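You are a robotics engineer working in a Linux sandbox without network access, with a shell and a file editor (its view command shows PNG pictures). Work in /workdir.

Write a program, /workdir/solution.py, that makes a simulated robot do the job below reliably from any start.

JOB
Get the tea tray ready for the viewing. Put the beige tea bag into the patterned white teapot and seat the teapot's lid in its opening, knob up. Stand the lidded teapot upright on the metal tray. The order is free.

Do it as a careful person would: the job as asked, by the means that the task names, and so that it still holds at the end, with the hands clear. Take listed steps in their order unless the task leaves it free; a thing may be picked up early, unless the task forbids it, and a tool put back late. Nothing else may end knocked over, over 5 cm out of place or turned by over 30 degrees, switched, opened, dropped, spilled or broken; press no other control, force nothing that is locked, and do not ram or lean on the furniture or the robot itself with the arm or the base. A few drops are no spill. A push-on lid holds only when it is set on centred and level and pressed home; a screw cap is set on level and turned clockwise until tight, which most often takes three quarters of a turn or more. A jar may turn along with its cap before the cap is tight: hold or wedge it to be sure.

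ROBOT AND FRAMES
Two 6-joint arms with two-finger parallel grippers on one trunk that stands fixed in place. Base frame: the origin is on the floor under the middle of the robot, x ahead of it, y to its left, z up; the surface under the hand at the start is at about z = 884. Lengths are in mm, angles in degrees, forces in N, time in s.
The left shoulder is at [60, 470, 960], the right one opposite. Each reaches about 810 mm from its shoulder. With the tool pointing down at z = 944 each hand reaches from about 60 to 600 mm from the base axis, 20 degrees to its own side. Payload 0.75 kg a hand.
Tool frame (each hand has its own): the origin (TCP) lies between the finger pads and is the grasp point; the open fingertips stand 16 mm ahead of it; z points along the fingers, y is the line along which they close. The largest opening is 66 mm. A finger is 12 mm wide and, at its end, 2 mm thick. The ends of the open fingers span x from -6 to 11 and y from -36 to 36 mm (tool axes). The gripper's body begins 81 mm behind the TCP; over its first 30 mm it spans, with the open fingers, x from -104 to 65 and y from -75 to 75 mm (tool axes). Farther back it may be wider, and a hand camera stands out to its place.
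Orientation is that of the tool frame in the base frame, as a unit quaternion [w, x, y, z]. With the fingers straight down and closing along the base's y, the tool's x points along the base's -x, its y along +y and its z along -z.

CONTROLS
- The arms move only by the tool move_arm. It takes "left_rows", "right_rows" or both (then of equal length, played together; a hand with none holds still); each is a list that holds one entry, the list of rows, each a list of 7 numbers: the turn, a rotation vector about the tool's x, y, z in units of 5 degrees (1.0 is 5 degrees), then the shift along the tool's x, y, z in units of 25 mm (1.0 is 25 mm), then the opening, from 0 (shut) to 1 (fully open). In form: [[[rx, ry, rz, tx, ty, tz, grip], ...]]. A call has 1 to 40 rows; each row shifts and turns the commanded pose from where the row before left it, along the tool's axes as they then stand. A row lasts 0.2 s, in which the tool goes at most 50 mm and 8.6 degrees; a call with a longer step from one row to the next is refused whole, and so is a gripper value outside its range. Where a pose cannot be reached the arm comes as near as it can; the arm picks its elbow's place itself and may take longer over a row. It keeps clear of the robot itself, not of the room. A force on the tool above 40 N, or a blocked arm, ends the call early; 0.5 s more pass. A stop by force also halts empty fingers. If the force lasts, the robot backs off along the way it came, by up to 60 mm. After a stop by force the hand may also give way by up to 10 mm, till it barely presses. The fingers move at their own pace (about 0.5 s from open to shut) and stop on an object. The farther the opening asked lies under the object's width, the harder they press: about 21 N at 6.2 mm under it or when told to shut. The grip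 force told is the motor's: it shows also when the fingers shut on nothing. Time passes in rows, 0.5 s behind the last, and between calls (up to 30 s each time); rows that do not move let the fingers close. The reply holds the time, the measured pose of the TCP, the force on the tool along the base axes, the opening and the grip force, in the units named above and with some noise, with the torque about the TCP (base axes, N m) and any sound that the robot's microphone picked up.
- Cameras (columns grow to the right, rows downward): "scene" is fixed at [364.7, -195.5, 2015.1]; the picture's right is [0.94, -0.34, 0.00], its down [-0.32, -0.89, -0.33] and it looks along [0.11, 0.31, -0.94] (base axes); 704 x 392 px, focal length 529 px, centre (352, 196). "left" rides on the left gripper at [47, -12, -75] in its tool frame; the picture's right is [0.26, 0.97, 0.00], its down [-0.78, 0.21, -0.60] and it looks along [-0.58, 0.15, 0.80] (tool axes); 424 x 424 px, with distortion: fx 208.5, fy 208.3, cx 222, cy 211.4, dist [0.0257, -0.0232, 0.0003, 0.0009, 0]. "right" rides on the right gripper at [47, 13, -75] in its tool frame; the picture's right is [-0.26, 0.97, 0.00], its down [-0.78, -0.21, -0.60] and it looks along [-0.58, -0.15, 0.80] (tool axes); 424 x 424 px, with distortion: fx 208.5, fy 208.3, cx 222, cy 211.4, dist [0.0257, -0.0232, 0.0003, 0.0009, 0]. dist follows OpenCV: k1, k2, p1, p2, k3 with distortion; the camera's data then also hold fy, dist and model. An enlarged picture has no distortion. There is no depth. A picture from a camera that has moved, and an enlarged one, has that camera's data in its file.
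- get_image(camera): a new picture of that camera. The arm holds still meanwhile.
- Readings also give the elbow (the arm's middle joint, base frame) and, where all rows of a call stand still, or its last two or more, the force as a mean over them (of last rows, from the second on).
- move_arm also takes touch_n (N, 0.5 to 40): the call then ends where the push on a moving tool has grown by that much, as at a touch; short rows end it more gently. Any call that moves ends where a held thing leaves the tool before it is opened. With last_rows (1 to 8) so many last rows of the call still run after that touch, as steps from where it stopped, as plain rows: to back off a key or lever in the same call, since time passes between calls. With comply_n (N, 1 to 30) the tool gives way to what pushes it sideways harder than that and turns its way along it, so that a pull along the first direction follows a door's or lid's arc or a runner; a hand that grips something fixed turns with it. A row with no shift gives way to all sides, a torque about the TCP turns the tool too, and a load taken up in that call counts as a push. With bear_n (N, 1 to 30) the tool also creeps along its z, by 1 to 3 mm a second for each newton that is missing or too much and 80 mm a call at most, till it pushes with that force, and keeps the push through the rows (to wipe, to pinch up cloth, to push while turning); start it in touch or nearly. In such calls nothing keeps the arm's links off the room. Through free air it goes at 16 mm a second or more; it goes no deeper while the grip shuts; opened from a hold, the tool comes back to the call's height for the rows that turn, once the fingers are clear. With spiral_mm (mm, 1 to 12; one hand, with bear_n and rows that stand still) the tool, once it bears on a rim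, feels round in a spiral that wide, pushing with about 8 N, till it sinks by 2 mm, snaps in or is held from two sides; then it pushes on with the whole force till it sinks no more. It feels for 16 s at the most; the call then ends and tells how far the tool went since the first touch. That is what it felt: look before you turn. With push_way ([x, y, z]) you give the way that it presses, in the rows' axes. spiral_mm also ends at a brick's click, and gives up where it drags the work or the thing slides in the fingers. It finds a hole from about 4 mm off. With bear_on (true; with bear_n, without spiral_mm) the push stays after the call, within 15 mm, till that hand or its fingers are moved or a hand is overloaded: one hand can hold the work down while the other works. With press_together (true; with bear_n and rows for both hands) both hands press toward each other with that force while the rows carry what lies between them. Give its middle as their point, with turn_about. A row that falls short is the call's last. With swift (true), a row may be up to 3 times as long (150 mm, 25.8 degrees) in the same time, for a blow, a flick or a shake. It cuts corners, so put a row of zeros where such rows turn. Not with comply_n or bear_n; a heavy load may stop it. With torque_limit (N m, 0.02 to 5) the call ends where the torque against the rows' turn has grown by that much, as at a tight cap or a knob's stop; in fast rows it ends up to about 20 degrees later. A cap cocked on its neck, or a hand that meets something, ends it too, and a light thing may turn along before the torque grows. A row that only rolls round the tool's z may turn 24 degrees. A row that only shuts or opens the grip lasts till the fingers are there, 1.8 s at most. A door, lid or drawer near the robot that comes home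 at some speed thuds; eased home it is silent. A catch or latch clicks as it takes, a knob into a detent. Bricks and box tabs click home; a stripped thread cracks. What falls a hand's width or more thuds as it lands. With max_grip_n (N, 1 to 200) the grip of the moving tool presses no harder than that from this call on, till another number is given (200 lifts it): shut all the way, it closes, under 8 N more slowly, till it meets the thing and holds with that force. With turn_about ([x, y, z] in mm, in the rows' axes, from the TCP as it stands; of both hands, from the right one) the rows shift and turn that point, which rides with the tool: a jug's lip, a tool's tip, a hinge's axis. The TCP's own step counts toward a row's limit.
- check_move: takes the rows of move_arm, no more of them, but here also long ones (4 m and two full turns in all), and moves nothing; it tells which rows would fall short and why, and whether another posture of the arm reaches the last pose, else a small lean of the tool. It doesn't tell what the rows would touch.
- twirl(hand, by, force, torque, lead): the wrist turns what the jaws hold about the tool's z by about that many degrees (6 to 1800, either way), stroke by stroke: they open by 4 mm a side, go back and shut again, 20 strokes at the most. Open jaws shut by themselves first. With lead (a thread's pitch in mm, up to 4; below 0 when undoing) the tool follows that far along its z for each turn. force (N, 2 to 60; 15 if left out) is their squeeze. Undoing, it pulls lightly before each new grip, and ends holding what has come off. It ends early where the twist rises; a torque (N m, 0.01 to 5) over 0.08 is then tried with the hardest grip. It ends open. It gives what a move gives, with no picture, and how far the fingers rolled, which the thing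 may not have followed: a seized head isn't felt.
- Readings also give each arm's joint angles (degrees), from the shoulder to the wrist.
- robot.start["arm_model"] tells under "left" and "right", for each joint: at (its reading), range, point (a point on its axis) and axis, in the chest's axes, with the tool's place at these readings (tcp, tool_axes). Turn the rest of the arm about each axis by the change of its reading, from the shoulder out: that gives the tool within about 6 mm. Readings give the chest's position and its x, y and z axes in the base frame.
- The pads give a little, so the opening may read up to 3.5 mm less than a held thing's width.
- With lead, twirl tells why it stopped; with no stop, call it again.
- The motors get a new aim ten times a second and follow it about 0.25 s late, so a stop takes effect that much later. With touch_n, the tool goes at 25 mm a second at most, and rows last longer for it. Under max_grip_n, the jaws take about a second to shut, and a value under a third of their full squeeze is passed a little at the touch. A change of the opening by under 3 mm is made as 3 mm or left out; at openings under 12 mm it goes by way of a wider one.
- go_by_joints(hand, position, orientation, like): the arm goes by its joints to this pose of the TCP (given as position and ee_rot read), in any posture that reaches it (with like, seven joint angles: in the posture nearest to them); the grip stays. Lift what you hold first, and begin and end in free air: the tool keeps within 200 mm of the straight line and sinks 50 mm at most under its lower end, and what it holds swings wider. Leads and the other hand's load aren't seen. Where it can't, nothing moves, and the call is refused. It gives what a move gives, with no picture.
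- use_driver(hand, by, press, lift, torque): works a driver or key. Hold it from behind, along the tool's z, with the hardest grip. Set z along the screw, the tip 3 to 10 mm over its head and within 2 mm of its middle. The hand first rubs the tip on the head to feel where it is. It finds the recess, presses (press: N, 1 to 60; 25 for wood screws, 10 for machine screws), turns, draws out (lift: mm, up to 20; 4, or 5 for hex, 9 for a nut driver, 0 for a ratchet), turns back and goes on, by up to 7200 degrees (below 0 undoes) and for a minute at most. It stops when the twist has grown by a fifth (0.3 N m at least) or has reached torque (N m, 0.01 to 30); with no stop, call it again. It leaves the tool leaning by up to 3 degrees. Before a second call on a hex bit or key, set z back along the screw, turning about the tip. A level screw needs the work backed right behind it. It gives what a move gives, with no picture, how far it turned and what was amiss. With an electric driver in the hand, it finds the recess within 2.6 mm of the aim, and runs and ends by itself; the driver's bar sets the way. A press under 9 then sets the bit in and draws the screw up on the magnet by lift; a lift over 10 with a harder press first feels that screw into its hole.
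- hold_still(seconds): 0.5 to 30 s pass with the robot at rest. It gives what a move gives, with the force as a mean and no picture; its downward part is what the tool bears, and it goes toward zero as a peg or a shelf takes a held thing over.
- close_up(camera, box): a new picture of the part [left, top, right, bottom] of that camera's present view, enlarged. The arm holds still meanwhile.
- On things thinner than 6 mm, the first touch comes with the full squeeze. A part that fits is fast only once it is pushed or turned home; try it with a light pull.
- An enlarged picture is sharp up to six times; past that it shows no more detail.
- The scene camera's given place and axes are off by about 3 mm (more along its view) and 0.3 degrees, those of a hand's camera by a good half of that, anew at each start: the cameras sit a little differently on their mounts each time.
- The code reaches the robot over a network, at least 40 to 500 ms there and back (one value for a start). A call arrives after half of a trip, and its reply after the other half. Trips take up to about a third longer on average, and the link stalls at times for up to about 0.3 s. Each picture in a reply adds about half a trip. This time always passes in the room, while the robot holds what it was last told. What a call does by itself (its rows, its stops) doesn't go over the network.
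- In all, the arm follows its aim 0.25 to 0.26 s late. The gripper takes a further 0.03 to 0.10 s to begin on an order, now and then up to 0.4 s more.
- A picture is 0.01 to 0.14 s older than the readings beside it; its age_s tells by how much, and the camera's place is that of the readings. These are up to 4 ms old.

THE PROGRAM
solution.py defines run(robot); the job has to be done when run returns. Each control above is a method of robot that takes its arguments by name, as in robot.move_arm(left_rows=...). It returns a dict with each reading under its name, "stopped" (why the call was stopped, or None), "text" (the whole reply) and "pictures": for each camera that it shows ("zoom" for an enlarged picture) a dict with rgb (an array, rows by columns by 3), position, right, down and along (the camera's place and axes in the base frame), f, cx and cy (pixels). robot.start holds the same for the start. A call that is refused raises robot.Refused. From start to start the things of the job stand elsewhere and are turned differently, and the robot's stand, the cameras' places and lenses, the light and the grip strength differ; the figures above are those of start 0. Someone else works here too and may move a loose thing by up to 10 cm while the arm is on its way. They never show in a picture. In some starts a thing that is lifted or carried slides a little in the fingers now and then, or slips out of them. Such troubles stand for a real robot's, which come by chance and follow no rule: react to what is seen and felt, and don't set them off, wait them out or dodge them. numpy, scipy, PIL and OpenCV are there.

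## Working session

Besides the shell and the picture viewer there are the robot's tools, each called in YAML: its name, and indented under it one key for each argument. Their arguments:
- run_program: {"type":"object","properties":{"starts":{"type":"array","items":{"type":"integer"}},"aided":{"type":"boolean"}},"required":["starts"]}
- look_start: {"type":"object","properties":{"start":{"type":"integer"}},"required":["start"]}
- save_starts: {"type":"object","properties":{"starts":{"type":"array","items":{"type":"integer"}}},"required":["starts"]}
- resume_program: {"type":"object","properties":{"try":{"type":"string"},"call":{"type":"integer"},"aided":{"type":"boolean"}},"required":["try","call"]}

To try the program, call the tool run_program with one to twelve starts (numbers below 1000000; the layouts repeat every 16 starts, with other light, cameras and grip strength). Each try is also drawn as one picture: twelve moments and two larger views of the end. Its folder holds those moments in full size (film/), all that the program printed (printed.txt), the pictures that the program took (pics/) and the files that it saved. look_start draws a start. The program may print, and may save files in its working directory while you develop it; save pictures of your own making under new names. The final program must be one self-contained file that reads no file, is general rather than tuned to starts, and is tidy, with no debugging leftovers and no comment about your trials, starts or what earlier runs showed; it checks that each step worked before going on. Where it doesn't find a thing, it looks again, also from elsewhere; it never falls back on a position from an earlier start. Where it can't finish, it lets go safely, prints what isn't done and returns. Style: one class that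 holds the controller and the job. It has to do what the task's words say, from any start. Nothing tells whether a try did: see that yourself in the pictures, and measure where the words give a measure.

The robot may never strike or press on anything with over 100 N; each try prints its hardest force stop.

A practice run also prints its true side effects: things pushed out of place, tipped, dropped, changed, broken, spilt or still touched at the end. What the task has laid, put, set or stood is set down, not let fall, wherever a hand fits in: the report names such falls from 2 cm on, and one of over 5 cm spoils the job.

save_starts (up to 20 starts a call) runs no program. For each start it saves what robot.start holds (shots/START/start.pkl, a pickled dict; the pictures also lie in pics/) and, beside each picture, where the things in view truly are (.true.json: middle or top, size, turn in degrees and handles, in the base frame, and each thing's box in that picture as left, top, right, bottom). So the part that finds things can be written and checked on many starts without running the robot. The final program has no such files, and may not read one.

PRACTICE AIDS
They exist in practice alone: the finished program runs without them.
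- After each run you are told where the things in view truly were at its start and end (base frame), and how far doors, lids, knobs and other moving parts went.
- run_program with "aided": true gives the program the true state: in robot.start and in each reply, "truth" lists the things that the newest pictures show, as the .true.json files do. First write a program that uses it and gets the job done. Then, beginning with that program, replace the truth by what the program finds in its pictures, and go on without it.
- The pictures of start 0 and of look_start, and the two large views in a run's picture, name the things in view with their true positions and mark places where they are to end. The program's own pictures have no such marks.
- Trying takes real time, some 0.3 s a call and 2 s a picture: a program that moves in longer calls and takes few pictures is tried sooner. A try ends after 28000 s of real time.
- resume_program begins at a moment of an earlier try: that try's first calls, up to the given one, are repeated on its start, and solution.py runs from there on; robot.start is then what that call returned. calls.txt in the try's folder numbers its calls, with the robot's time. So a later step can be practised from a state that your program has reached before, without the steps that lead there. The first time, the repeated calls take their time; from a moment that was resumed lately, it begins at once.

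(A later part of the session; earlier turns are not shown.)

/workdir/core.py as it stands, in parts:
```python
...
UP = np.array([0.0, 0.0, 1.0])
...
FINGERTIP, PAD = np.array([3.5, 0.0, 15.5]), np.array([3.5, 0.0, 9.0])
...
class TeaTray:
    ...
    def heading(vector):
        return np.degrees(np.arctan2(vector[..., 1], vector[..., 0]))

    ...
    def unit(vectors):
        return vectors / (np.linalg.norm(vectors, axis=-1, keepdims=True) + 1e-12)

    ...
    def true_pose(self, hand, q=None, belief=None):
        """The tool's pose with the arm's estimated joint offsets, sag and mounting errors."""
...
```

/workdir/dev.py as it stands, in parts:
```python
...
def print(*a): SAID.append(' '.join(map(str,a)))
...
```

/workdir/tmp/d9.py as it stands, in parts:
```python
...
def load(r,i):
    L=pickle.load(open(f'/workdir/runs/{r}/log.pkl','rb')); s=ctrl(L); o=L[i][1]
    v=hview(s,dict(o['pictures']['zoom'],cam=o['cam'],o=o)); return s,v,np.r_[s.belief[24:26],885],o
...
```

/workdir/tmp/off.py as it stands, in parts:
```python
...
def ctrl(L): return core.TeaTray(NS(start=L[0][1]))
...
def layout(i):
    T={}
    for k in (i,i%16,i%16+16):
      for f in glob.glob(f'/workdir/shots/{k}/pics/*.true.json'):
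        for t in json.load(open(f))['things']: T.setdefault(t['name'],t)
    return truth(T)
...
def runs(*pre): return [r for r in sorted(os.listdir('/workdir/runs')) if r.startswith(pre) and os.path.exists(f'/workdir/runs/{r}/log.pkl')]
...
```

```bash
cd /workdir && sed -n 351,700p job.py; cat dev.py main.py exp.py
```

```text
        leans = [self.turn(swung * R[:, 1]) @ lean for swung in (0, -8, 8, -16, 16)]
        fit = max((self.fit(view, LID, knob - KNOB_HEIGHT * lean[:, 2], lean, 0.2, 0.1, (10, 5, 2, 2)) for lean in leans),
                  key=lambda fit: fit.share)
        if fit.share > 0.33:
            self.load.base = R.T @ (fit.at - p)
            if fit.lean[:, 2] @ lean[:, 2] < math.cos(math.radians(3)):
                self.load.level = fit.lean.T @ R

    def level_at(self, hand, places):
        """The attitudes, facing away from the shoulder, in which the load is level at these places."""
        facing = self.heading(self.load.level @ self.load.front)
        return self.about_z(self.heading(places - self.shoulder(hand)) - facing) @ self.load.level

    def pot_shows_under_lid(self, hand):
        view = self.close_up(hand)
        points, outward = self.outline(view, POT_BODY, self.pot.at)
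        shifts = self.lattice(4, 1.0).reshape(-1, 3)
        return self.agreement(view, self.grain(view, 1.0), self.pot.at + points, outward, shifts).max() > 0.17

    def lid_sits_level(self, hand):
        """Whether the lid shows on the pot, and with no gap beside it from either of two places."""
        views = []
        for ahead in (0, -30):
            self.look_at(hand, self.pot.at + (LID_SEAT + KNOB_HEIGHT) * UP, 32, ahead=ahead)
            views.append(self.view(hand, self.pot.at + POT_HEIGHT * UP, 85))
        there = max(self.pinpoint(view, LID, self.pot.at + LID_SEAT * UP, 8).score for view in views) > 0.25
        return there and not any(self.lid_gapes(view, self.pot.at) for view in views)

    def put_lid_on(self):
        if self.pot.lidded:
            self.lid = SimpleNamespace(at=self.pot.at + LID_SEAT * UP)
        else:
            lid = self.find(self.lid, self.seek_lid, self.measure_lid, 70)
            self.require(lid, "the lid is not to be seen")
            self.lid = lid
            if lid.underside:
                self.turn_lid_over()
                return
            self.learn_from_scene("lid", lid.at, 30 if lid.by_hand else 3)
        hand = self.choose_hand("the lid", self.lid.at, *({hand: stances(hand)[0].min(axis=0) for hand in SIDES}
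                                                          for stances in (self.knob_stances, self.seat_stances)))
        self.pick_up_lid(hand)
        p, R = self.true_pose(hand)
        self.line(hand, np.r_[p[:2], self.pot.at[2] + LID_SEAT + 35 - (R @ self.load.base)[2]], R)
        steady = 0
        for height, aside in ((32, 62), (22, 58), (26, 66), (40, 64), (22, 60), (30, 62)):
            seat, R = self.pot.at + LID_SEAT * UP, self.level_at(hand, self.pot.at)
            beside = seat + R @ ([0, -SIDES[hand] * aside, height / R[2, 2]] - self.load.base)
            self.require(self.strain(hand, beside, R) < NEVER, "the teapot is out of reach")
            self.line(hand, beside, R)
            self.require(self.holds_lid(hand), "the lid has slipped out")
            view = self.see_pot(hand, 21, 110)
            moved = np.linalg.norm(self.pot.at + LID_SEAT * UP - seat)
            if view:
                self.see_held_lid(view)
                steady = steady + 1 if moved < 20 else 0
                if steady >= 2 and moved < 3:
                    break
        self.require_there(steady >= 2, "the teapot")
        R = self.level_at(hand, self.pot.at)
        seat = self.pot.at + LID_SEAT * UP - R @ self.load.base
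        self.line(hand, seat + 20 * UP, R)
        self.settle(hand, seat + 12 * UP, R, 0.8, 8)
        for height in (8, 4, 1):
            self.line(hand, seat + height * UP, R, 4)
        self.require(self.pot_shows_under_lid(hand) or self.touch_down(hand, seat[2], 8), "the teapot is not under the lid")
        self.grip(hand, 36)
        self.load, self.pot.lidded = None, True
        self.seatings += 1
        self.back_off(hand, 45)
        self.grip(hand, 66)
        self.lid_seated = self.lid_sits_level(hand)

    # ---- the pot

    def hold_pose(self, hold, at, yaw):
        R = self.attitude(yaw + hold.side + 180, hold.lean, hold.roll)
        return at + hold.out * self.way(yaw + hold.side) + hold.up * UP - R @ FINGERTIP, R

    def inset(self, at):
        """How far the pot's foot is within the tray's flat."""
        return -self.beyond_tray(at).max(axis=-1) - POT_FOOT

    def room(self, at, yaw):
        """How far the held pot stays from the cups and from the tray when its foot is at these places."""
        cups = rim = np.inf
        for along, across, radius, underside in HELD_COLUMNS:
            column = at + self.about_z(yaw) @ [along, across, underside]
            for centre, size, top in self.tray.columns:
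                gap = np.linalg.norm((column - centre)[..., :2], axis=-1) - radius - size
                cups = np.minimum(cups, np.where(column[..., 2] < top + 20, gap, np.inf))
            if underside < TRAY_RIM + 6:
                rim = np.minimum(rim, np.linalg.norm(np.maximum(self.beyond_tray(column) - 15, 0), axis=-1) - radius)
        return cups, rim

    def taking_cost(self, hand, hold, at, yaw):
        p, R = self.hold_pose(hold, at, yaw)
        back = p - 45 * R[..., 2]
        return 4 * sum(self.strain(hand, q, R) for q in (p, back, back + 50 * UP))

    @staticmethod
    def flood(ends, toll, steps):
        """The least cost from each node of a lattice to an end."""
        cost = np.minimum(ends + toll, NEVER)
        while True:
            better = np.minimum(cost, toll + grey_erosion(cost, structure=-steps, mode="wrap"))
            if np.array_equal(better, cost):
                return cost
            cost = better

    def plan_pot(self):
        """The next move of the pot: onto the tray or, where that is awkward, to a better stand on the counter."""
        x, y, _ = self.pot.at
        low_end, high_end = np.min(self.ground, axis=0), np.max(self.ground, axis=0)
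        xs = x + 15 * np.arange(-int((x - low_end[0]) / 15 + 0.5) - 1, (high_end[0] + 150 - x) / 15)
        ys = y + 15 * np.arange(-int((y - low_end[1] + 220) / 15), (high_end[1] + 220 - y) / 15)
        yaw = self.pot.yaw + 10.0 * np.arange(36)
        at = np.stack(np.meshgrid(xs, ys, [COUNTER_Z], indexing="ij"), axis=-1)
        here = np.abs(xs - x).argmin(), np.abs(ys - y).argmin(), 0
        fence = np.pad(np.zeros((len(xs) - 2, len(ys) - 2, 1)), [(1, 1), (1, 1), (0, 0)], constant_values=NEVER)
        steps = 15 * np.linalg.norm(np.indices((3, 3, 3)) - 1, axis=0)
        passing, standing = (self.room(at + lift * UP, yaw)[0] + 0 * fence for lift in (LOW_LIFT, TRAY_FLOOR))
        plans, onward = [], NEVER
        choices = [(hand, hold, hold.cost + 600 * (hand not in self.calibrated)) for hand in SIDES for hold in HOLDS]
        for hand, hold, extra in (choice for choice in choices if choice[1].braced):
            low, high = (self.strain(hand, *self.hold_pose(hold, at + lift * UP, yaw)) for lift in (LOW_LIFT, HIGH_LIFT))
            over = high + 150 < low + self.squeeze(passing)
            toll = fence + np.where(over, high + 150, low + self.squeeze(passing))
            cost = self.flood(6 * (self.squeeze(standing) + self.squeeze(self.inset(at)) + low), toll, steps)
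            total = cost + self.taking_cost(hand, hold, at, yaw) + extra
            onward = np.minimum(onward, total)
            plans.append((total[here], hand, hold, cost, toll, np.where(over, HIGH_LIFT, LOW_LIFT)))
        if min(plan[0] for plan in plans) > 2500:
            clear = np.minimum(standing, self.room(at, yaw)[1] + 10)
            tight = self.squeeze(np.maximum(clear, 9 * (clear >= clear[here] - 2)))
            stands = onward + 6 * self.squeeze(clear) + NEVER * ((at[..., 1] < low_end[1]) | (at[..., 1] > high_end[1]))
            for hand, hold, extra in choices:
                taking = self.taking_cost(hand, hold, self.pot.at, self.pot.yaw)
                if taking < NEVER:
                    lift = 22.0 * hold.braced
                    toll = fence + tight + 20 + self.strain(hand, *self.hold_pose(hold, at + lift * UP, yaw))
                    cost = self.flood(stands, toll, steps)
                    plans.append((cost[here] + taking + extra + 700, hand, hold, cost, toll, np.full(cost.shape, lift)))
        total, hand, hold, cost, toll, lifts = min(plans, key=lambda plan: plan[0])
        self.require(total < NEVER, "there is no way to bring the teapot onto the tray")
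        nodes, moves = [np.array(here)], np.indices((3, 3, 3)).reshape(3, -1).T - 1
        while True:
            around = nodes[-1] + moves
            index = around[:, 0], around[:, 1], around[:, 2] % 36
            rest = np.where(steps.ravel() > 0, cost[index] + steps.ravel(), np.inf)
            if rest.min() + toll[index][13] > cost[index][13] + 1e-6:
                break
            nodes.append(around[rest.argmin()])
        i, j, k = np.array(nodes).T
        way = np.c_[xs[i], ys[j], COUNTER_Z + maximum_filter1d(lifts[i, j, k % 36], 3), self.pot.yaw + 10.0 * k]
        self.total = total
        return hand, hold, way

    def spout_is_gone(self):
        """Whether the scene camera has a free view of where the spout's mouth should be, and it is not there."""
        spot = self.pot.at - SPOUT_OUT * self.way(self.pot.yaw)
        view = self.view("scene", spot, 100)
        return not self.spout_holes(view, spot, 20) and self.is_white(view, spot + POT_HEIGHT * UP)

    def tray_has_moved(self):
        view = self.view("scene", self.tray.at, 330)
        there = self.match_tray(view, self.tray.at, 10, 5.0, [self.tray.yaw])[0]
        return self.match_tray(view, self.tray.at, 110, 5.0, [self.tray.yaw])[0] > there + 0.08

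    def holds_pot(self, hand):
        return 3 < self.reading[hand + "_grip_width"] < 28

    def fine_grain(self, view):
        view.grey = view.grey - cv2.GaussianBlur(view.grey, (0, 0), 1.5)
        return self.grain(view, 1.0, faint=0.35)

    def pot_pattern(self, hand):
        """The edges that the hand's camera sees on the pot beyond the fingertips."""
        view = self.close_up(hand)
        belly = self.project(view, self.pot.at + self.outline(view, POT_BODY, self.pot.at)[0])
        mask = cv2.fillConvexPoly(np.zeros(view.grey.shape, np.uint8), cv2.convexHull(np.int32(belly)), 1)
        mask[int(self.project(view, view.pose[0] + view.pose[1] @ FINGERTIP)[1]) + 10:] = 0
        grain = self.fine_grain(view)
        return (grain * (mask & (np.linalg.norm(grain, axis=2) > 0.45))[..., None])[15:-15, 15:-15]

    def pot_hangs_level(self):
        """Whether the held pot looks as it did when it was taken, or else has its spout where that belongs."""
        view, pattern = self.close_up(self.load.hand), self.load.pattern
        self.match = cv2.matchTemplate(self.fine_grain(view), pattern, cv2.TM_CCORR).max() / (np.sum(pattern**2) + 1e-6)
        if self.match > 0.55:
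            return True
        spot = view.pose[0] + view.pose[1] @ self.load.spout - POT_HEIGHT * UP
        return bool(self.spout_holes(self.view("scene", spot, 100), spot, 8))

    def take_hold_of_pot(self, hand, hold):
        p, R = self.hold_pose(hold, self.pot.at, self.pot.yaw)
        self.travel(hand, p - 45 * R[:, 2] + 50 * UP, R)
        self.see_pot(hand, 21)
        self.require(not self.spout_is_gone(), "the teapot was moved")
        outward = self.way(self.pot.yaw + hold.side)
        at = self.pot.at - BRACING_PUSH * hold.braced * outward
        p, R = self.hold_pose(hold, at, self.pot.yaw)
        self.line(hand, p - 45 * R[:, 2], R)
        self.grip(hand, 44)
        self.require(not self.spout_is_gone(), "the teapot was moved")
        self.settle(hand, p + 9 * outward, R, 1.5, 10)
        self.line(hand, p, R, 4)
        self.pot.at, width = at, self.grip(hand, 0)
        self.require(self.holds_pot(hand) and (width < 10.5 or not hold.braced), "the handle is not deep in the fingers")

    def start_carrying(self, hand, hold, way):
        """Notes how the pot sits in the hand and rounds off its way of (x, y, z, heading), with the joints for it."""
        way[0, :2] = self.pot.at[:2]
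        way = gaussian_filter1d(np.pad(np.repeat(way, 2, axis=0), [(2, 3), (0, 0)], "edge"), 1.6, axis=0, mode="nearest")
        path = np.array([self.joints_for(hand, *self.hold_pose(hold, node[:3], node[3])) for node in way])
        if hold.braced:
            shoulder = path[path[:, 1].argmin():, 1]
            shoulder[:] = np.minimum(shoulder, np.maximum(np.minimum.accumulate(shoulder[::-1])[::-1], SHOULDER_LIFTS_TO))
        p, R = self.true_pose(hand)
        spout = R.T @ (self.pot.at - SPOUT_OUT * self.way(self.pot.yaw) + POT_HEIGHT * UP - p)
        self.load = SimpleNamespace(name="pot", hand=hand, hold=hold, way=way, path=path, reached=0, spout=spout,
                                    pattern=self.pot_pattern(hand))

    def carry_pot(self, stop):
        """Takes the held pot forth or back along its way, to the node of that number."""
        load = self.load
        self.follow(load.hand, load.path[np.linspace(load.reached, stop, abs(stop - load.reached) + 1).astype(int)[1:]])
        load.reached = stop

    def set_pot_down(self):
        hand, hold, node = self.load.hand, self.load.hold, self.load.way[self.load.reached]
        self.pot.at, self.pot.yaw = np.r_[node[:2], self.floor_under(node)], node[3]
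        if hold.braced:
            p, R = self.hold_pose(hold, self.pot.at, self.pot.yaw)
            self.line(hand, p + 16 * UP, R, 5)
            self.require(self.touch_down(hand, p[2]), "nothing bears the teapot")
        self.grip(hand, 36)
        self.load = None
        self.back_off(hand, 60, 12)
        self.grip(hand, 66)

    def move_pot(self):
        hand, hold, way = self.plan_pot()
        if hand not in self.calibrated:
            self.calibrate(hand)
        self.take_hold_of_pot(hand, hold)
        self.start_carrying(hand, hold, way)
        if hold.braced:
            self.settle(hand, *self.true_pose(hand, self.load.path[0]), 4, 8)
        for stop in np.linspace(0, len(self.load.way) - 1, len(self.load.way) // 6 + 2):
            self.carry_pot(round(stop))
            self.require(self.holds_pot(hand), "the teapot has slipped out")
            self.require(not hold.braced or self.pot_hangs_level(), "the teapot slides in the fingers")
        if self.tray_has_moved():
            self.carry_pot(0)
        self.set_pot_down()

    # ---- the whole job

    def lay_down_load(self, taker):
        """Lays the bag or the lid on a free part of the counter, near the hand that is to take it next."""
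        hand, base = self.load.hand, self.load.base
        low_end, high_end = np.min(self.ground, axis=0), np.max(self.ground, axis=0)
        xs, ys = np.arange(low_end[0], high_end[0], 10), np.arange(low_end[1] - 60, high_end[1], 10)
        places, aside = np.stack(np.meshgrid(xs, ys, [COUNTER_Z]), axis=-1), np.arange(-60, 61, 15)
        R = self.about_z(aside) @ self.level_at(hand, places)
        room = self.beyond_tray(places).max(axis=-1) - 15
        for at, radius, _ in self.obstacles("pot", "lid" if self.load.name == "bag" else None):
            room = np.minimum(room, np.linalg.norm((places - at)[..., :2], axis=-1) - radius)
        p = places - R @ base
        far = np.linalg.norm(places - self.shoulder(taker), axis=-1)
        cost = (np.maximum(80 - room, 0) ** 2 + np.abs(far - 430) + 2.5 * np.abs(aside)
                + 4 * self.strain(hand, p, R) + self.crowding(p, R, 56, self.obstacles("pot")))
        p, R = (self.cheapest(cost, choices, "a free place") for choices in (p, R))
        self.travel(hand, p + 20 * UP, R)
        self.touch_down(hand, p[2], 4)

    def nearest_stand(self):
        """The number of the nearest node on the held pot's way at which it can stand clear of the cups and the rim."""
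        way, shoulder, reached = self.load.way, self.load.path[:, 1], self.load.reached
        at = np.c_[way[:, :2], np.full(len(way), COUNTER_Z)]
        cups, rim = self.room(at, way[:, 3])
        free = (cups > 3) & ((rim > 10) | (self.inset(at) > 6))
        free[[0, -1]] = True
        too_heavy = (shoulder[reached] > SHOULDER_LIFTS_TO + 2) & (shoulder < shoulder[reached] - 0.5)
        return int(np.argmin(np.abs(np.arange(len(way)) - reached + 0.6) + 12 * too_heavy + NEVER * ~free))

    def let_go(self):
        """Sets down whatever is still held, and clears both hands."""
        load = self.load
        if load and load.name == "pot" and self.holds_pot(load.hand):
            try:
                self.carry_pot(self.nearest_stand())
                self.set_pot_down()
            except RuntimeError:
                self.touch_down(load.hand, COUNTER_Z + load.hold.up + FINGERTIP[2])
        elif load and load.name != "pot":
            self.back_off(load.hand, 30)
            if self.holds_bag(load.hand) if load.name == "bag" else self.reading[load.hand + "_grip_width"] > 2:
                self.lay_down_load("left" if load.hand == "right" else "right")
        self.load = None
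        for hand in SIDES:
            if self.opening[hand] < 1 or self.true_pose(hand)[0][2] < CLEAR_Z - 60:
                self.grip(hand, max(36, 66 * self.opening[hand]))
                self.back_off(hand, 50)
                self.grip(hand, 66)
        self.park(*SIDES)

    def steps_left(self):
        on_tray = self.pot and self.inset(self.pot.at) > -4
        return [(step, name) for done, step, name in
                ((self.bag_in, self.put_bag_in, "put the tea bag into the teapot"),
                 (self.lid_seated, self.put_lid_on, "seat the lid on the teapot"),
                 (on_tray, self.move_pot, "stand the teapot on the tray")) if not done]

    def work(self):
        troubles = (RuntimeError, self.robot.Refused)
        for _ in range(16):
            try:
                self.let_go()
                if self.misses >= 4:
                    self.forget_arms()
                self.survey()
                if not self.steps_left():
                    print("Done: the lidded teapot stands on the tray with the tea bag in it.")
                    return
                for hand in SIDES:
                    near = np.linalg.norm(self.pot.at - self.shoulder(hand)) < 760
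                    if near and hand not in self.calibrated and not self.pot.lidded:
                        self.calibrate(hand)
                step, name = self.steps_left()[0]
                print("Next:", name)
                step()
            except troubles as trouble:
                print("Trouble:", trouble)
        try:
            self.let_go()
        except troubles as trouble:
            print("Trouble:", trouble)
        print("Not done:", "; ".join(name for _, name in self.steps_left()) or "the last check")

import pickle,traceback,time
np.set_printoptions(precision=1,suppress=True,linewidth=200)
import builtins
SAID=[]
def print(*a): SAID.append(' '.join(map(str,a)))
class Dev(TeaTray):
    def __init__(s,robot):
        s.log=[('start',robot.start)]; s.T={}; s.stack=[]; s.notes=[]; s.fits=[]; s.errs=[]
        s.eat(robot.start)
        super().__init__(robot)
    def eat(s,o):
        for t in o.get('truth',[]) or []:
            if t['name']!='teacup': s.T.setdefault(t['name'],{}).update(t)
    def call(s,control,**a):
        o=super().call(control,**a); s.eat(o)
        s.log.append(('pic' if o.get('pictures') else 'move',dict(o,tag='/'.join(s.stack[-2:]),cam=a.get('camera'),args=a,belief=s.belief.copy(),shift={h:m.shift for h,m in s.mount.items()},T=pickle.loads(pickle.dumps(s.T)))))
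        if o.get('stopped') and 'STOP' not in ''.join(s.notes[-2:]): s.note('   STOP',o['stopped'][11:75],'q2',[round(s.joints(h)[2]) for h in SIDES])
        return o
    def note(s,*a): s.notes.append(' '.join(str(x) for x in ('#%d'%(len(s.log)-1),)+a).replace('. ',' ').replace('.]',']'))
    def save(s):
        pickle.dump(s.log,open('log.pkl','wb')); pickle.dump(s.errs,open('errs.pkl','wb')); open('notes.txt','w').write('\n'.join(s.notes)+'\n')
    def require(s,c,t):
        if not c: s.note('!!',t)
        TeaTray.require(c,t)
    def tr(s):
        if 'teapot' not in s.T: return ''
        b,p,l=s.T.get('tea bag',{}),s.T['teapot'],s.T.get('teapot lid',{})
        return 'T bag %s pot %s %s t%s lid %s t%s'%tuple(np.array(x) for x in(b.get('centre'),p['centre'],p['yaw'],p['tilt'],l.get('centre'),l.get('tilt')))
    def pinpoint(s,*a):
        f=super().pinpoint(*a); s.fits.append(f); return f
    def fs(s): f=s.fits[-1]; return '%.2f/%.2f t%.0f'%(f.score,f.share,np.degrees(np.arccos(min(f.lean[2,2],1))))
    def touch_down(s,h,d,*a):
        z=s.true_pose(h)[0][2]; n=len(s.log); r=super().touch_down(h,d,*a)
        s.note('touch',r,'sunk %.1f n %d'%(z-s.true_pose(h)[0][2],len(s.log)-n),'over %.1f'%(s.true_pose(h)[0][2]-d),'fz %.0f'%s.reading[h+'_force'][2],'q2 %.0f'%s.joints(h)[2]); return r
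    def line(s,h,p,*a,**k):
        super().line(h,p,*a,**k); s.errs.append(('/'.join(s.stack[-1:]),s.true_pose(h)[0]-p,s.joints(h)[2]))
    def learn(s,*a):
        r=super().learn(*a)
        if s.surprise>20: s.note('surprise',a[0],round(s.surprise))
        return r
def wrap(name,show):
    base=getattr(Dev,name)
    def f(s,*a,**k):
        s.stack.append(name); at=s.pot.at.copy() if s.pot else None
        try: r=base(s,*a,**k)
        finally: s.stack.pop()
        t=show(s,a,r,at)
        if t is not None: s.note(name,t)
        return r
    setattr(Dev,name,f)
W=lambda s,h:'w%.1f f%.0f q2 %.0f lean %.0f'%(s.reading[h+'_grip_width'],s.reading[h+'_grip_force'],s.joints(h)[2],np.degrees(np.arccos(-s.true_pose(h)[1][2,2])))
def hung(s,a,r,at):
    t=s.T.get('teapot',{}).get('tilt',0)
    return None if r and s.match>.55 and t<6 else '%s match %.2f node %d/%d t%d '%(r,s.match,s.load.reached,len(s.load.way),t)+W(s,s.load.hand)
for n,sh in dict(
  survey=lambda s,a,r,at:'pot %s %.0f lidded %d (%s) tray %s %.0f cols %d inset %.0f %s'%(s.pot.at,s.pot.yaw,s.pot.lidded+s.pot.shut,s.fs(),s.tray.at[:2],s.tray.yaw,len(s.tray.columns),s.inset(s.pot.at),s.tr()),
  find=lambda s,a,r,at:None if a[1].__name__ in('seek_tray','seek_pot') and r and not getattr(r,'by_hand',0) else '%s %s %s'%(a[1].__name__,r and r.at,getattr(r,'by_hand','')),
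  measure_lid=lambda s,a,r,at:s.fs(),
  measure_pot=lambda s,a,r,at:None if r or 'measure_pot' in s.notes[-1:].__repr__() else 'NONE '+(s.fs() if s.fits else ''),
  see_pot=lambda s,a,r,at:'%s %s %s d%s'%(a[0][0],bool(r),s.fs(),s.pot.at-at),
  calibrate=lambda s,a,r,at:'%s %s'%(a[0],s.mount[a[0]].shift),
  pick_up_bag=lambda s,a,r,at:a[0]+' '+W(s,a[0]),
  holds_bag=lambda s,a,r,at:None if r else 'False',
  bag_shows_inside=lambda s,a,r,at:'%s %s'%(r,s.tr()),
  pick_up_lid=lambda s,a,r,at:a[0]+' '+W(s,a[0])+' '+s.fs()+' %s'%s.lid.at,
  see_held_lid=lambda s,a,r,at:'%s'%(s.load.level@(s.load.base-PAD)+28*UP),
  pot_shows_under_lid=lambda s,a,r,at:'%s %s'%(r,W(s,a[0])),
  lid_sits_level=lambda s,a,r,at:'%s %s'%(r,s.fs()),
  plan_pot=lambda s,a,r,at:'%s side %d lean %d cost %d %s -> %s n%d maxlift %.0f'%(r[0],r[1].side,r[1].lean,s.total,r[2][0].round(),r[2][-1].round(),len(r[2]),r[2][:,2].max()-885),
  take_hold_of_pot=lambda s,a,r,at:W(s,a[0]),
  pot_hangs_level=hung, nearest_stand=lambda s,a,r,at:'%d from %d'%(r,s.load.reached),
  set_pot_down=lambda s,a,r,at:None, lay_down_load=lambda s,a,r,at:'done', spout_is_gone=lambda s,a,r,at:r or None, tray_has_moved=lambda s,a,r,at:r or None,
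  ).items(): wrap(n,sh)
def run(robot):
    s=Dev(robot)
    try: s.work()
    except Exception: s.note(traceback.format_exc()); builtins.print('CRASH',traceback.format_exc()[-250:])
    finally: s.notes+=['#0 said '+x for x in SAID if 'stopped' in x]; s.save(); builtins.print(SAID[-1][:8],sum(x.startswith('Trouble') for x in SAID),'troubles')


def run(robot):
    TeaTray(robot).work()

class Pinch(Dev):
    def grip(s,h,w):
        if w==0 and s.stack[-1]=='pick_up_bag':
            for w in (44,36,30,25,20,16,12.5):
                super().grip(h,w); s.note('close',w,W(s,h),[l for l in s.reading['text'].split('\n') if l.startswith('heard')],'fz',s.reading[h+'_force'][2])
            s.view('scene',s.bag.at,70)
            s.back_off(h,45); s.close_up(h); s.note('lifted',W(s,h),s.tr(),[l for l in s.reading['text'].split('\n') if l.startswith('heard')])
            for w in (6,0):
                super().grip(h,w); s.note('close',w,W(s,h),[l for l in s.reading['text'].split('\n') if l.startswith('heard')]); s.close_up(h)
            raise KeyboardInterrupt
        return super().grip(h,w)
def run(robot):
    s=Pinch(robot)
    try: s.work()
    except KeyboardInterrupt: pass
    except Exception: s.note(traceback.format_exc()); builtins.print('CRASH',traceback.format_exc()[-250:])
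    finally: s.save()
```

```bash
cd /workdir; ls runs | tail -12; for d in runs/032*; do echo $d; grep -h "close\|lifted" $d/notes.txt | cut -c1-200; done
```

```text
030_start121
030_start122
030_start123
031_start114
031_start121
031_start124
031_start125
031_start126
031_start127
032_start125
032_start126
032_start127
runs/032_start125
#53 close 44 w44.8 f3 q2 58 lean 27 [] fz 5.1
#54 close 36 w35.0 f2 q2 58 lean 27 [] fz 5.4
#55 close 30 w30.0 f0 q2 58 lean 27 [] fz 2.7
#56 close 25 w25.1 f0 q2 58 lean 27 [] fz 2.6
#57 close 20 w20.9 f0 q2 58 lean 27 ['heard: rip'] fz 3.1
#58 close 16 w16.3 f0 q2 58 lean 27 [] fz -0.2
#59 close 12.5 w12.9 f0 q2 58 lean 27 [] fz 2.7
#62 lifted w12.9 f0 q2 57 lean 28 T bag [382 -17 948] pot [430 121 932] 6.0 t0 lid [421 416 901] t0 []
#63 close 6 w6.5 f1 q2 57 lean 28 []
#65 close 0 w1.1 f27 q2 57 lean 28 []
runs/032_start126
#60 close 44 w43.7 f0 q2 57 lean 22 [] fz 16.3
#61 close 36 w36.7 f3 q2 56 lean 22 [] fz 8.7
#62 close 30 w30.9 f0 q2 56 lean 22 [] fz -0.4
#63 close 25 w26.0 f0 q2 56 lean 22 [] fz -0.1
#64 close 20 w19.2 f0 q2 56 lean 22 [] fz -2.3
#65 close 16 w14.3 f0 q2 56 lean 22 ['heard: rip'] fz -3.0
#66 close 12.5 w11.4 f1 q2 56 lean 22 [] fz -1.5
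#69 lifted w11.4 f0 q2 57 lean 23 T bag [375 -21 951] pot [351 149 932] 119.0 t0 lid [342 452 901] t0 []
#70 close 6 w5.7 f2 q2 57 lean 23 []
#72 close 0 w0.8 f31 q2 57 lean 23 []
runs/032_start127
#57 close 44 w44.2 f1 q2 55 lean 16 [] fz 9.9
#58 close 36 w35.2 f2 q2 55 lean 16 [] fz 6.1
#59 close 30 w30.1 f0 q2 55 lean 16 [] fz 6.7
#60 close 25 w24.0 f0 q2 55 lean 15 [] fz 7.5
#61 close 20 w20.0 f0 q2 55 lean 15 [] fz 7.3
#62 close 16 w14.3 f2 q2 55 lean 15 ['heard: rip'] fz 6.1
#63 close 12.5 w12.1 f2 q2 55 lean 15 [] fz 8.1
#66 lifted w11.4 f0 q2 53 lean 15 T bag [336 -19 939] pot [284 145 932] 127.0 t0 lid [328 357 901] t0 []
#67 close 6 w6.4 f2 q2 53 lean 15 []
#69 close 0 w1.3 f20 q2 53 lean 15 []
```

```bash
cd /workdir/tmp && cat v.py w1.py w3.py b8.py off.py rep.py
```

```text
import sys
from off import *
# usage: v.py run idx,idx,... [size] [gamma]
run=sys.argv[1]; L=pickle.load(open(f'/workdir/runs/{run}/log.pkl','rb'))
S=int(sys.argv[3]) if len(sys.argv)>3 else 330; g=float(sys.argv[4]) if len(sys.argv)>4 else 1
ims=[]
for i in sys.argv[2].split(','):
    if ':' in i:
        r,i=i.split(':'); L=pickle.load(open(f'/workdir/runs/{r}/log.pkl','rb'))
    i=int(i)
    while L[i][0]!='pic': i-=1
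    im=list(L[i][1]['pictures'].values())[0]['rgb']
    h,w=im.shape[:2]
    if w>h: im=im[:,(w-h)//2:(w+h)//2]
    im=cv2.resize((255*(im/255.)**g).astype(np.uint8),(S,S),interpolation=cv2.INTER_AREA)
    cv2.putText(im,'%d %s'%(i,L[i][1]['tag'][-22:]),(3,14),0,.45,(255,0,0),1); ims.append(im)
grid(ims,min(4,len(ims)),'/workdir/tmp/v.png')
from off import *
r,a,b=sys.argv[1],int(sys.argv[2]),int(sys.argv[3]); h=sys.argv[4] if len(sys.argv)>4 else 'left'
L=pickle.load(open(f'/workdir/runs/{r}/log.pkl','rb'))
for i in range(a,b):
    k,o=L[i]
    if k!='move': continue
    print(i,o['tag'][-14:],'t',o['t'],'w',o[h+'_grip_width'],'f',o[h+'_grip_force'],len(o['args'].get(h+'_rows',[[]])[0]),o['stopped'] or '',[l for l in o['text'].split('\n') if 'sound' in l or 'hear' in l], o['T'].get('teapot lid',{}).get('centre'))
from off import *
import collections,re
C=collections.Counter(); ex={}
for r in runs('02','03'):
    L=pickle.load(open(f'/workdir/runs/{r}/log.pkl','rb'))
    for i,(k,o) in enumerate(L):
        if k=='move':
            for l in o['text'].split('\n'):
                if l.startswith('heard'): key=(l[:40],o['tag'][-18:]); C[key]+=1; ex.setdefault(key,[]).append((r[:3]+r[9:],i))
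for k,n in C.most_common(30): print(n,k,ex[k][-3:])
from off import *
def feats(self,view,near):
        rgb = self.sample(view.rgb, self.project(view, near + self.lattice(50, 1.0) + 8 * UP))
        lit = np.nan_to_num(rgb.max(axis=-1)) > 0.3 * np.percentile(view.grey, 90)
        if lit[42:59, 42:59].mean() < 0.7: return None
        ground = np.percentile(self.yellowness(rgb[lit]), 35)
        yellow = cv2.GaussianBlur(np.where(lit, self.yellowness(rgb) - ground, 0), (0, 0), 1.0)
        level = np.median(yellow[42:59, 42:59])
        patches = cv2.connectedComponents(cv2.morphologyEx(np.uint8(yellow > 0.6 * level), cv2.MORPH_OPEN, np.ones((7, 7))))[1]
        if not (0.035 < level < 0.3 and patches[50, 50]): return None
        patch, grey = np.uint8(patches == patches[50, 50]), np.nan_to_num(rgb.mean(axis=-1))
        round_it = cv2.dilate(patch, np.ones((21, 21))) > cv2.dilate(patch, np.ones((9, 9)))
        (x, y), sides, yaw = cv2.minAreaRect(cv2.findNonZero(patch))
        if min(sides) > 16 and 26 < max(sides) < 62 and np.mean(grey[round_it] > np.median(grey[patch > 0])) > 0.7:
            return [level,np.mean(yellow[round_it]>.5*level),patch.sum()/np.prod(sides),np.percentile(yellow[patch>0],90)/level,min(sides),max(sides)]
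def one(r):
    L=pickle.load(open(f'/workdir/runs/{r}/log.pkl','rb')); s=ctrl(L); out=[]
    for i,(k,o) in enumerate(L):
        if k!='pic' or 'tea bag' not in o['T'] or 'teapot' not in o['T'] or 'tea tray' not in o['T']: continue
        p=dict(list(o['pictures'].values())[0],o=o,cam=o['cam']); T=o['T']; tr=truth(T)
        if o['cam']=='scene':
            if o['tag']!='find' or p['f']<2500: continue
            v=hview(s,p); px=np.array(v.grey.shape[::-1])/2; ray=v.axes@np.r_[(px-v.centre)/v.f,1]; near=v.eye+ray*(885-v.eye[2])/ray[2]
        elif o['tag']=='pick_up_bag': v=hview(s,p); near=tr.bag
        else: continue
        s.pot=NS(at=tr.pot); s.tray=NS(at=tr.tray,yaw=tr.tray_yaw,cups=tr.cups)
        for _,at in s.seek_bag(v,near,15)[:1]:
            f=feats(s,v,at)
            if f: out.append((r,i,o['cam'],np.linalg.norm((at-tr.bag)[:2])<25,f,at))
        if len(out)>10: break
    return out
if __name__=='__main__':
    from multiprocessing import Pool
    R=sum(Pool(2).map(one,runs('016','018','020','022','026','027','030')),[])
    for cam in (1,0):
      A=np.array([x[4] for x in R if x[3] and (x[2]=='scene')==cam]); print(len(A)); print(np.percentile(A,[0,3,50,97,100],axis=0).round(2))
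    for x in [x for x in R if not x[3]][:20:2]: print(x[:3],np.round(x[4],2),x[5].round())
import sys; sys.path.insert(0,'/workdir')
from ld import *
import os,json,time,types
from types import SimpleNamespace as NS
core=types.ModuleType('core'); sys.modules['core']=core
exec(''.join(open('/workdir/'+f).read() for f in os.environ.get('PARTS','core.py sight.py things.py job.py').split() if os.path.exists('/workdir/'+f)),core.__dict__)
from core import *
def ctrl(L): return core.TeaTray(NS(start=L[0][1]))
def hview(s,p):
    o=p['o']; h=p['cam']; s.belief=o['belief'].copy(); s.reading.update(o)
    for k in o['shift']: s.mount[k].shift=o['shift'][k]
    v=s.as_view(p,h)
    if hasattr(s,'free_of_fingers'): v.free=s.free_of_fingers(v)
    if h!='scene':
        R=v.axes@s.mount[h].axes.T; v.joints=s.inverse(h,v.eye-R@s.mount[h].eye,R); s.place_view(v)
    return v
def plane(s,v,c,u,w,r0,r1,z0,z1,res=.2,gam=1):
    a,b=np.meshgrid(np.arange(r0,r1,res),np.arange(z1,z0,-res))
    uv=s.project(v,c+a[...,None]*u+b[...,None]*w).astype(np.float32); im=cv2.remap(v.rgb,uv[...,0],uv[...,1],cv2.INTER_CUBIC).clip(0,255)
    return (255*(im/255.)**gam).astype(np.uint8)
def show(v,g=2): return (255*(v.rgb/255.)**g).astype(np.uint8).copy()
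def dots(s,v,im,P,col=(255,0,0),r=0):
    for u in s.project(v,np.reshape(P,(-1,3))): cv2.circle(im,tuple(int(round(k)) for k in u.clip(-99,9999)),r,col,-1 if r<2 else 1)
def way(a): return np.array([np.cos(np.radians(a)),np.sin(np.radians(a)),0])
def truth(T):
    yaw=T['teapot']['yaw']; o=NS(pot=np.r_[T['teapot']['centre'][:2],T['teapot']['centre'][2]-47]+2.8*way(yaw),yaw=yaw)
    if 'tea tray' in T:
        o.tray_yaw=ty=T['tea tray']['yaw']; o.tray=np.array(T['tea tray']['top']); o.cups=[o.tray+x*way(ty)+y*way(ty+90) for x,y in((-145,-80),(30,-85))]
    if 'teapot lid' in T: o.lid=np.array(T['teapot lid']['centre'])-[0,0,16]
    if 'tea bag' in T: o.bag=np.r_[T['tea bag']['centre'][:2],885]
    return o
def layout(i):
    T={}
    for k in (i,i%16,i%16+16):
      for f in glob.glob(f'/workdir/shots/{k}/pics/*.true.json'):
        for t in json.load(open(f))['things']: T.setdefault(t['name'],t)
    return truth(T)
def fresh(i=0): return core.TeaTray(NS(start=pickle.load(open(f'/workdir/shots/{i}/start.pkl','rb'))))
def runs(*pre): return [r for r in sorted(os.listdir('/workdir/runs')) if r.startswith(pre) and os.path.exists(f'/workdir/runs/{r}/log.pkl')]
def plan(s): h,hold,w=s.plan_pot(); return NS(hand=h,hold=hold,way=w,cost=getattr(s,'total',0))
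def rep(f,a,b,n=1):
    f='/workdir/'+f; s=open(f).read(); assert s.count(a)>=1,(f,a); assert n!=1 or s.count(a)==1,(f,a,s.count(a)); open(f,'w').write(s.replace(a,b))
def between(f,a,b,new):
    f='/workdir/'+f; s=open(f).read(); assert s.count(a)==1,(f,a,s.count(a)); i=s.index(a); j=s.index(b,i+1) if b else len(s); open(f,'w').write(s[:i]+new+s[j:])
```

```bash
cd /workdir/tmp && python3 v.py 032_start125 60,62,64,66,032_start127:64,66,68,70 400 && ls ../runs/032_start125 && cat ../runs/032_start125/printed.txt | head -20 | cut -c1-400
```

```text
calls.txt
errs.pkl
film
film.png
log.pkl
notes.txt
pics
printed.txt
solution.py
```

View /workdir/tmp/v.png

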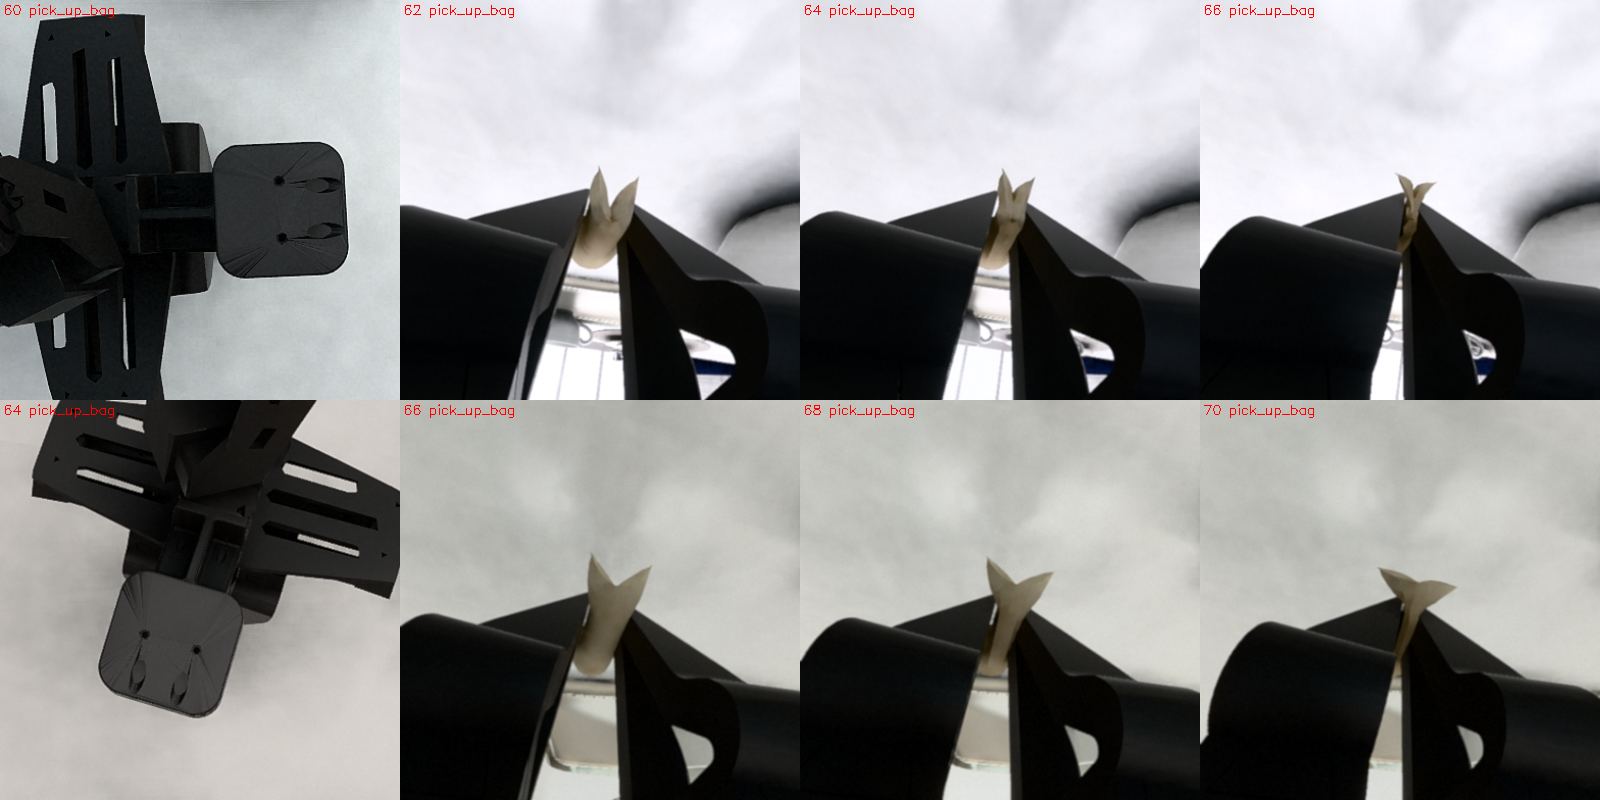

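```bash
cd /workdir/tmp && cat > r1.py <<'E'
from off import *
def one(r):
    L=pickle.load(open(f'/workdir/runs/{r}/log.pkl','rb')); s=ctrl(L); out=[]
    for i,(k,o) in enumerate(L):
        if k=='move' and o['tag'].endswith('pick_up_bag'):
            a=o['args']; h='left' if 'left_rows' in a else 'right'; rows=np.array(a[h+'_rows'][0])
            if rows[0,6]==0 and not rows[:,:6].any() and 'tea bag' in o['T']:
                s.belief=o['belief']; s.reading.update(o); p,R=s.true_pose(h); b=o['T']['tea bag']
                ang=(s.heading(R[:,1])-b['yaw']+90)%180-90
                tip=p+R@FINGERTIP; d=np.array(b['centre'])-tip
                ax=s.unit(np.cross(R[:,1],UP))
                out.append((r[:3]+r[9:],h[0],'rip' in ' '.join(l for l in o['text'].split('\n') if l.startswith('heard')),round(abs(ang)),round(d@R[:,1]),round(d@ax),round(tip[2]-885,1),o[h+'_grip_width'],b['size']))
    return out
if __name__=='__main__':
    from multiprocessing import Pool
    R=sum(Pool(2).map(one,runs('018','020','022','026','027','030')),[])
    for x in sorted(R,key=lambda x:(x[2],x[3])): print(*x)
E
python3 r1.py | awk '{printf "%s | ", $0; if (NR%2==0) print ""}'
```

```text
multiprocessing.pool.RemoteTraceback: 
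"""
Traceback (most recent call last):
  File "/workdir/tmp/r1.py", line 9, in one
    ang=(s.heading(R[:,1])-b['yaw']+90)%180-90
                           ~^^^^^^^
KeyError: 'yaw'
"""

The above exception was the direct cause of the following exception:

Traceback (most recent call last):
  File "/workdir/tmp/r1.py", line 16, in <module>
    R=sum(Pool(2).map(one,runs('018','020','022','026','027','030')),[])
          ~~~~~~~~~~~^^^^^^^^^^^^^^^^^^^^^^^^^^^^^^^^^^^^^^^^^^^^^^^
KeyError: 'yaw'
```

```bash
cd /workdir/tmp && python3 -c "
from off import *
print(layout(3).__dict__.keys())
for f in glob.glob('/workdir/shots/3/pics/*scene.true.json'):
    for t in json.load(open(f))['things']:
        if 'bag' in t['name']: print(t)
"; sed -i "s/ang=(s.heading(R\[:,1\])-b\['yaw'\]+90)%180-90/ang=(s.heading(R[:,1])-b.get('yaw',b.get('turn',0))+90)%180-90/" r1.py
```

```text
dict_keys(['pot', 'yaw', 'tray_yaw', 'tray', 'cups', 'lid', 'bag'])
{'name': 'tea bag', 'centre': [400.0, -120.0, 890.0], 'corners': [[380.0, -102.0, 890.0], [379.0, -138.0, 890.0], [421.0, -138.0, 889.0], [420.0, -102.0, 890.0]], 'top_z': 896.0, 'box': [293, 212, 310, 229]}
```

```bash
cd /workdir/tmp && python3 - <<'E'
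s=open('r1.py').read()
s=s.replace("ang=(s.heading(R[:,1])-b.get('yaw',b.get('turn',0))+90)%180-90","c=np.array(b['corners']); e=max((c[1]-c[0],c[2]-c[1]),key=np.linalg.norm); ang=(s.heading(R[:,1])-s.heading(e)+90)%180-90").replace(",b['size']))",",round(np.linalg.norm(e))))")
open('r1.py','w').write(s)
E
python3 r1.py | awk '{printf "%s | ", $0; if (NR%3==0) print ""}'
```

```text
0182 r False 52 -1 -9 5.2 1.2 19 | 0182 r False 67 1 -3 0.9 2.7 35 | 030123 l False 67 -3 -14 10.5 4.1 36 | 
030115 r False 73 -1 0 1.4 2.3 34 | 030118 l False 75 3 5 2.1 2.2 39 | 01815 r False 76 4 -11 -2.9 5.4 35 | 
0266 l False 77 -3 -10 5.0 7.4 42 | 0182 r False 79 -1 0 0.9 1.2 40 | 0263 r False 80 2 -7 1.0 3.5 36 | 
0186 l False 84 -3 -4 4.4 7.1 49 | 0206 l False 84 -3 -4 4.3 2.2 50 | 027106 l False 86 -3 -3 4.7 3.1 37 | 
030116 l False 86 5 5 1.2 5.7 37 | 027103 r False 89 -4 -3 -0.2 3.4 36 | 027108 l True 4 -11 6 3.9 0.6 23 | 
027105 l True 5 6 1 -0.0 0.7 24 | 0269 l True 52 -3 7 -0.0 1.7 24 | 01813 l True 74 -1 5 4.0 2.6 44 | 
02013 l True 74 -1 6 3.9 1.2 47 | 027111 l True 74 3 7 3.9 0.8 44 | 02213 l True 75 -1 6 4.0 2.6 45 | 
027102 l True 75 1 8 2.5 1.8 50 | 030120 l True 75 2 4 3.4 2.4 43 | 027104 l True 76 -1 2 6.0 1.5 43 | 
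027107 l True 77 7 -3 9.0 2.4 35 | 0202 r True 78 -5 0 5.7 2.3 38 | 0266 r True 78 0 0 -0.4 1.6 37 | 
030113 r True 78 -4 -4 0.2 1.0 41 | 0220 l True 79 -5 5 4.9 0.0 35 | 0262 r True 79 2 5 3.8 0.8 37 | 
030119 r True 79 -11 0 1.4 3.8 40 | 01812 l True 80 0 2 3.3 1.9 40 | 02212 l True 80 0 3 3.2 1.0 40 | 
0222 r True 80 2 6 3.7 3.1 40 | 027103 r True 80 -4 3 1.2 0.8 37 | 0182 r True 82 5 7 -1.4 2.7 40 | 
02012 l True 82 0 2 2.8 1.8 40 | 027109 l True 82 0 4 3.7 1.0 38 | 01810 l True 83 -5 -4 5.5 0.8 37 | 
0186 r True 83 -1 -1 -2.4 1.2 35 | 0200 l True 83 -7 6 0.3 0.8 43 | 0209 l True 83 -2 4 -0.6 2.3 39 | 
0227 r True 83 1 3 1.0 4.5 37 | 0267 r True 84 0 4 0.8 3.6 37 | 027110 l True 84 2 -14 9.4 5.4 45 | 
01811 l True 85 -8 2 4.7 1.3 38 | 0206 r True 85 0 0 -2.7 1.2 35 | 027100 l True 85 3 5 -1.0 2.5 41 | 
030118 r True 85 -2 4 -0.7 2.4 36 | 02014 l True 86 7 7 7.8 3.6 46 | 030112 l True 86 1 8 2.1 3.0 45 | 
02214 l True 87 7 7 7.3 4.7 46 | 0264 l True 87 -3 6 -0.4 0.9 38 | 030117 r True 87 -4 -1 0.1 1.6 39 | 
0188 l True 88 -5 -7 4.0 0.7 36 | 02010 l True 88 -4 -1 5.5 0.8 37 | 027102 r True 88 -2 0 4.8 3.8 39 | 
030114 r True 88 -1 4 -1.7 1.0 41 | 030122 l True 89 -15 3 1.7 0.6 41 | 027101 r True 90 -1 -3 1.5 1.0 41 | 
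```

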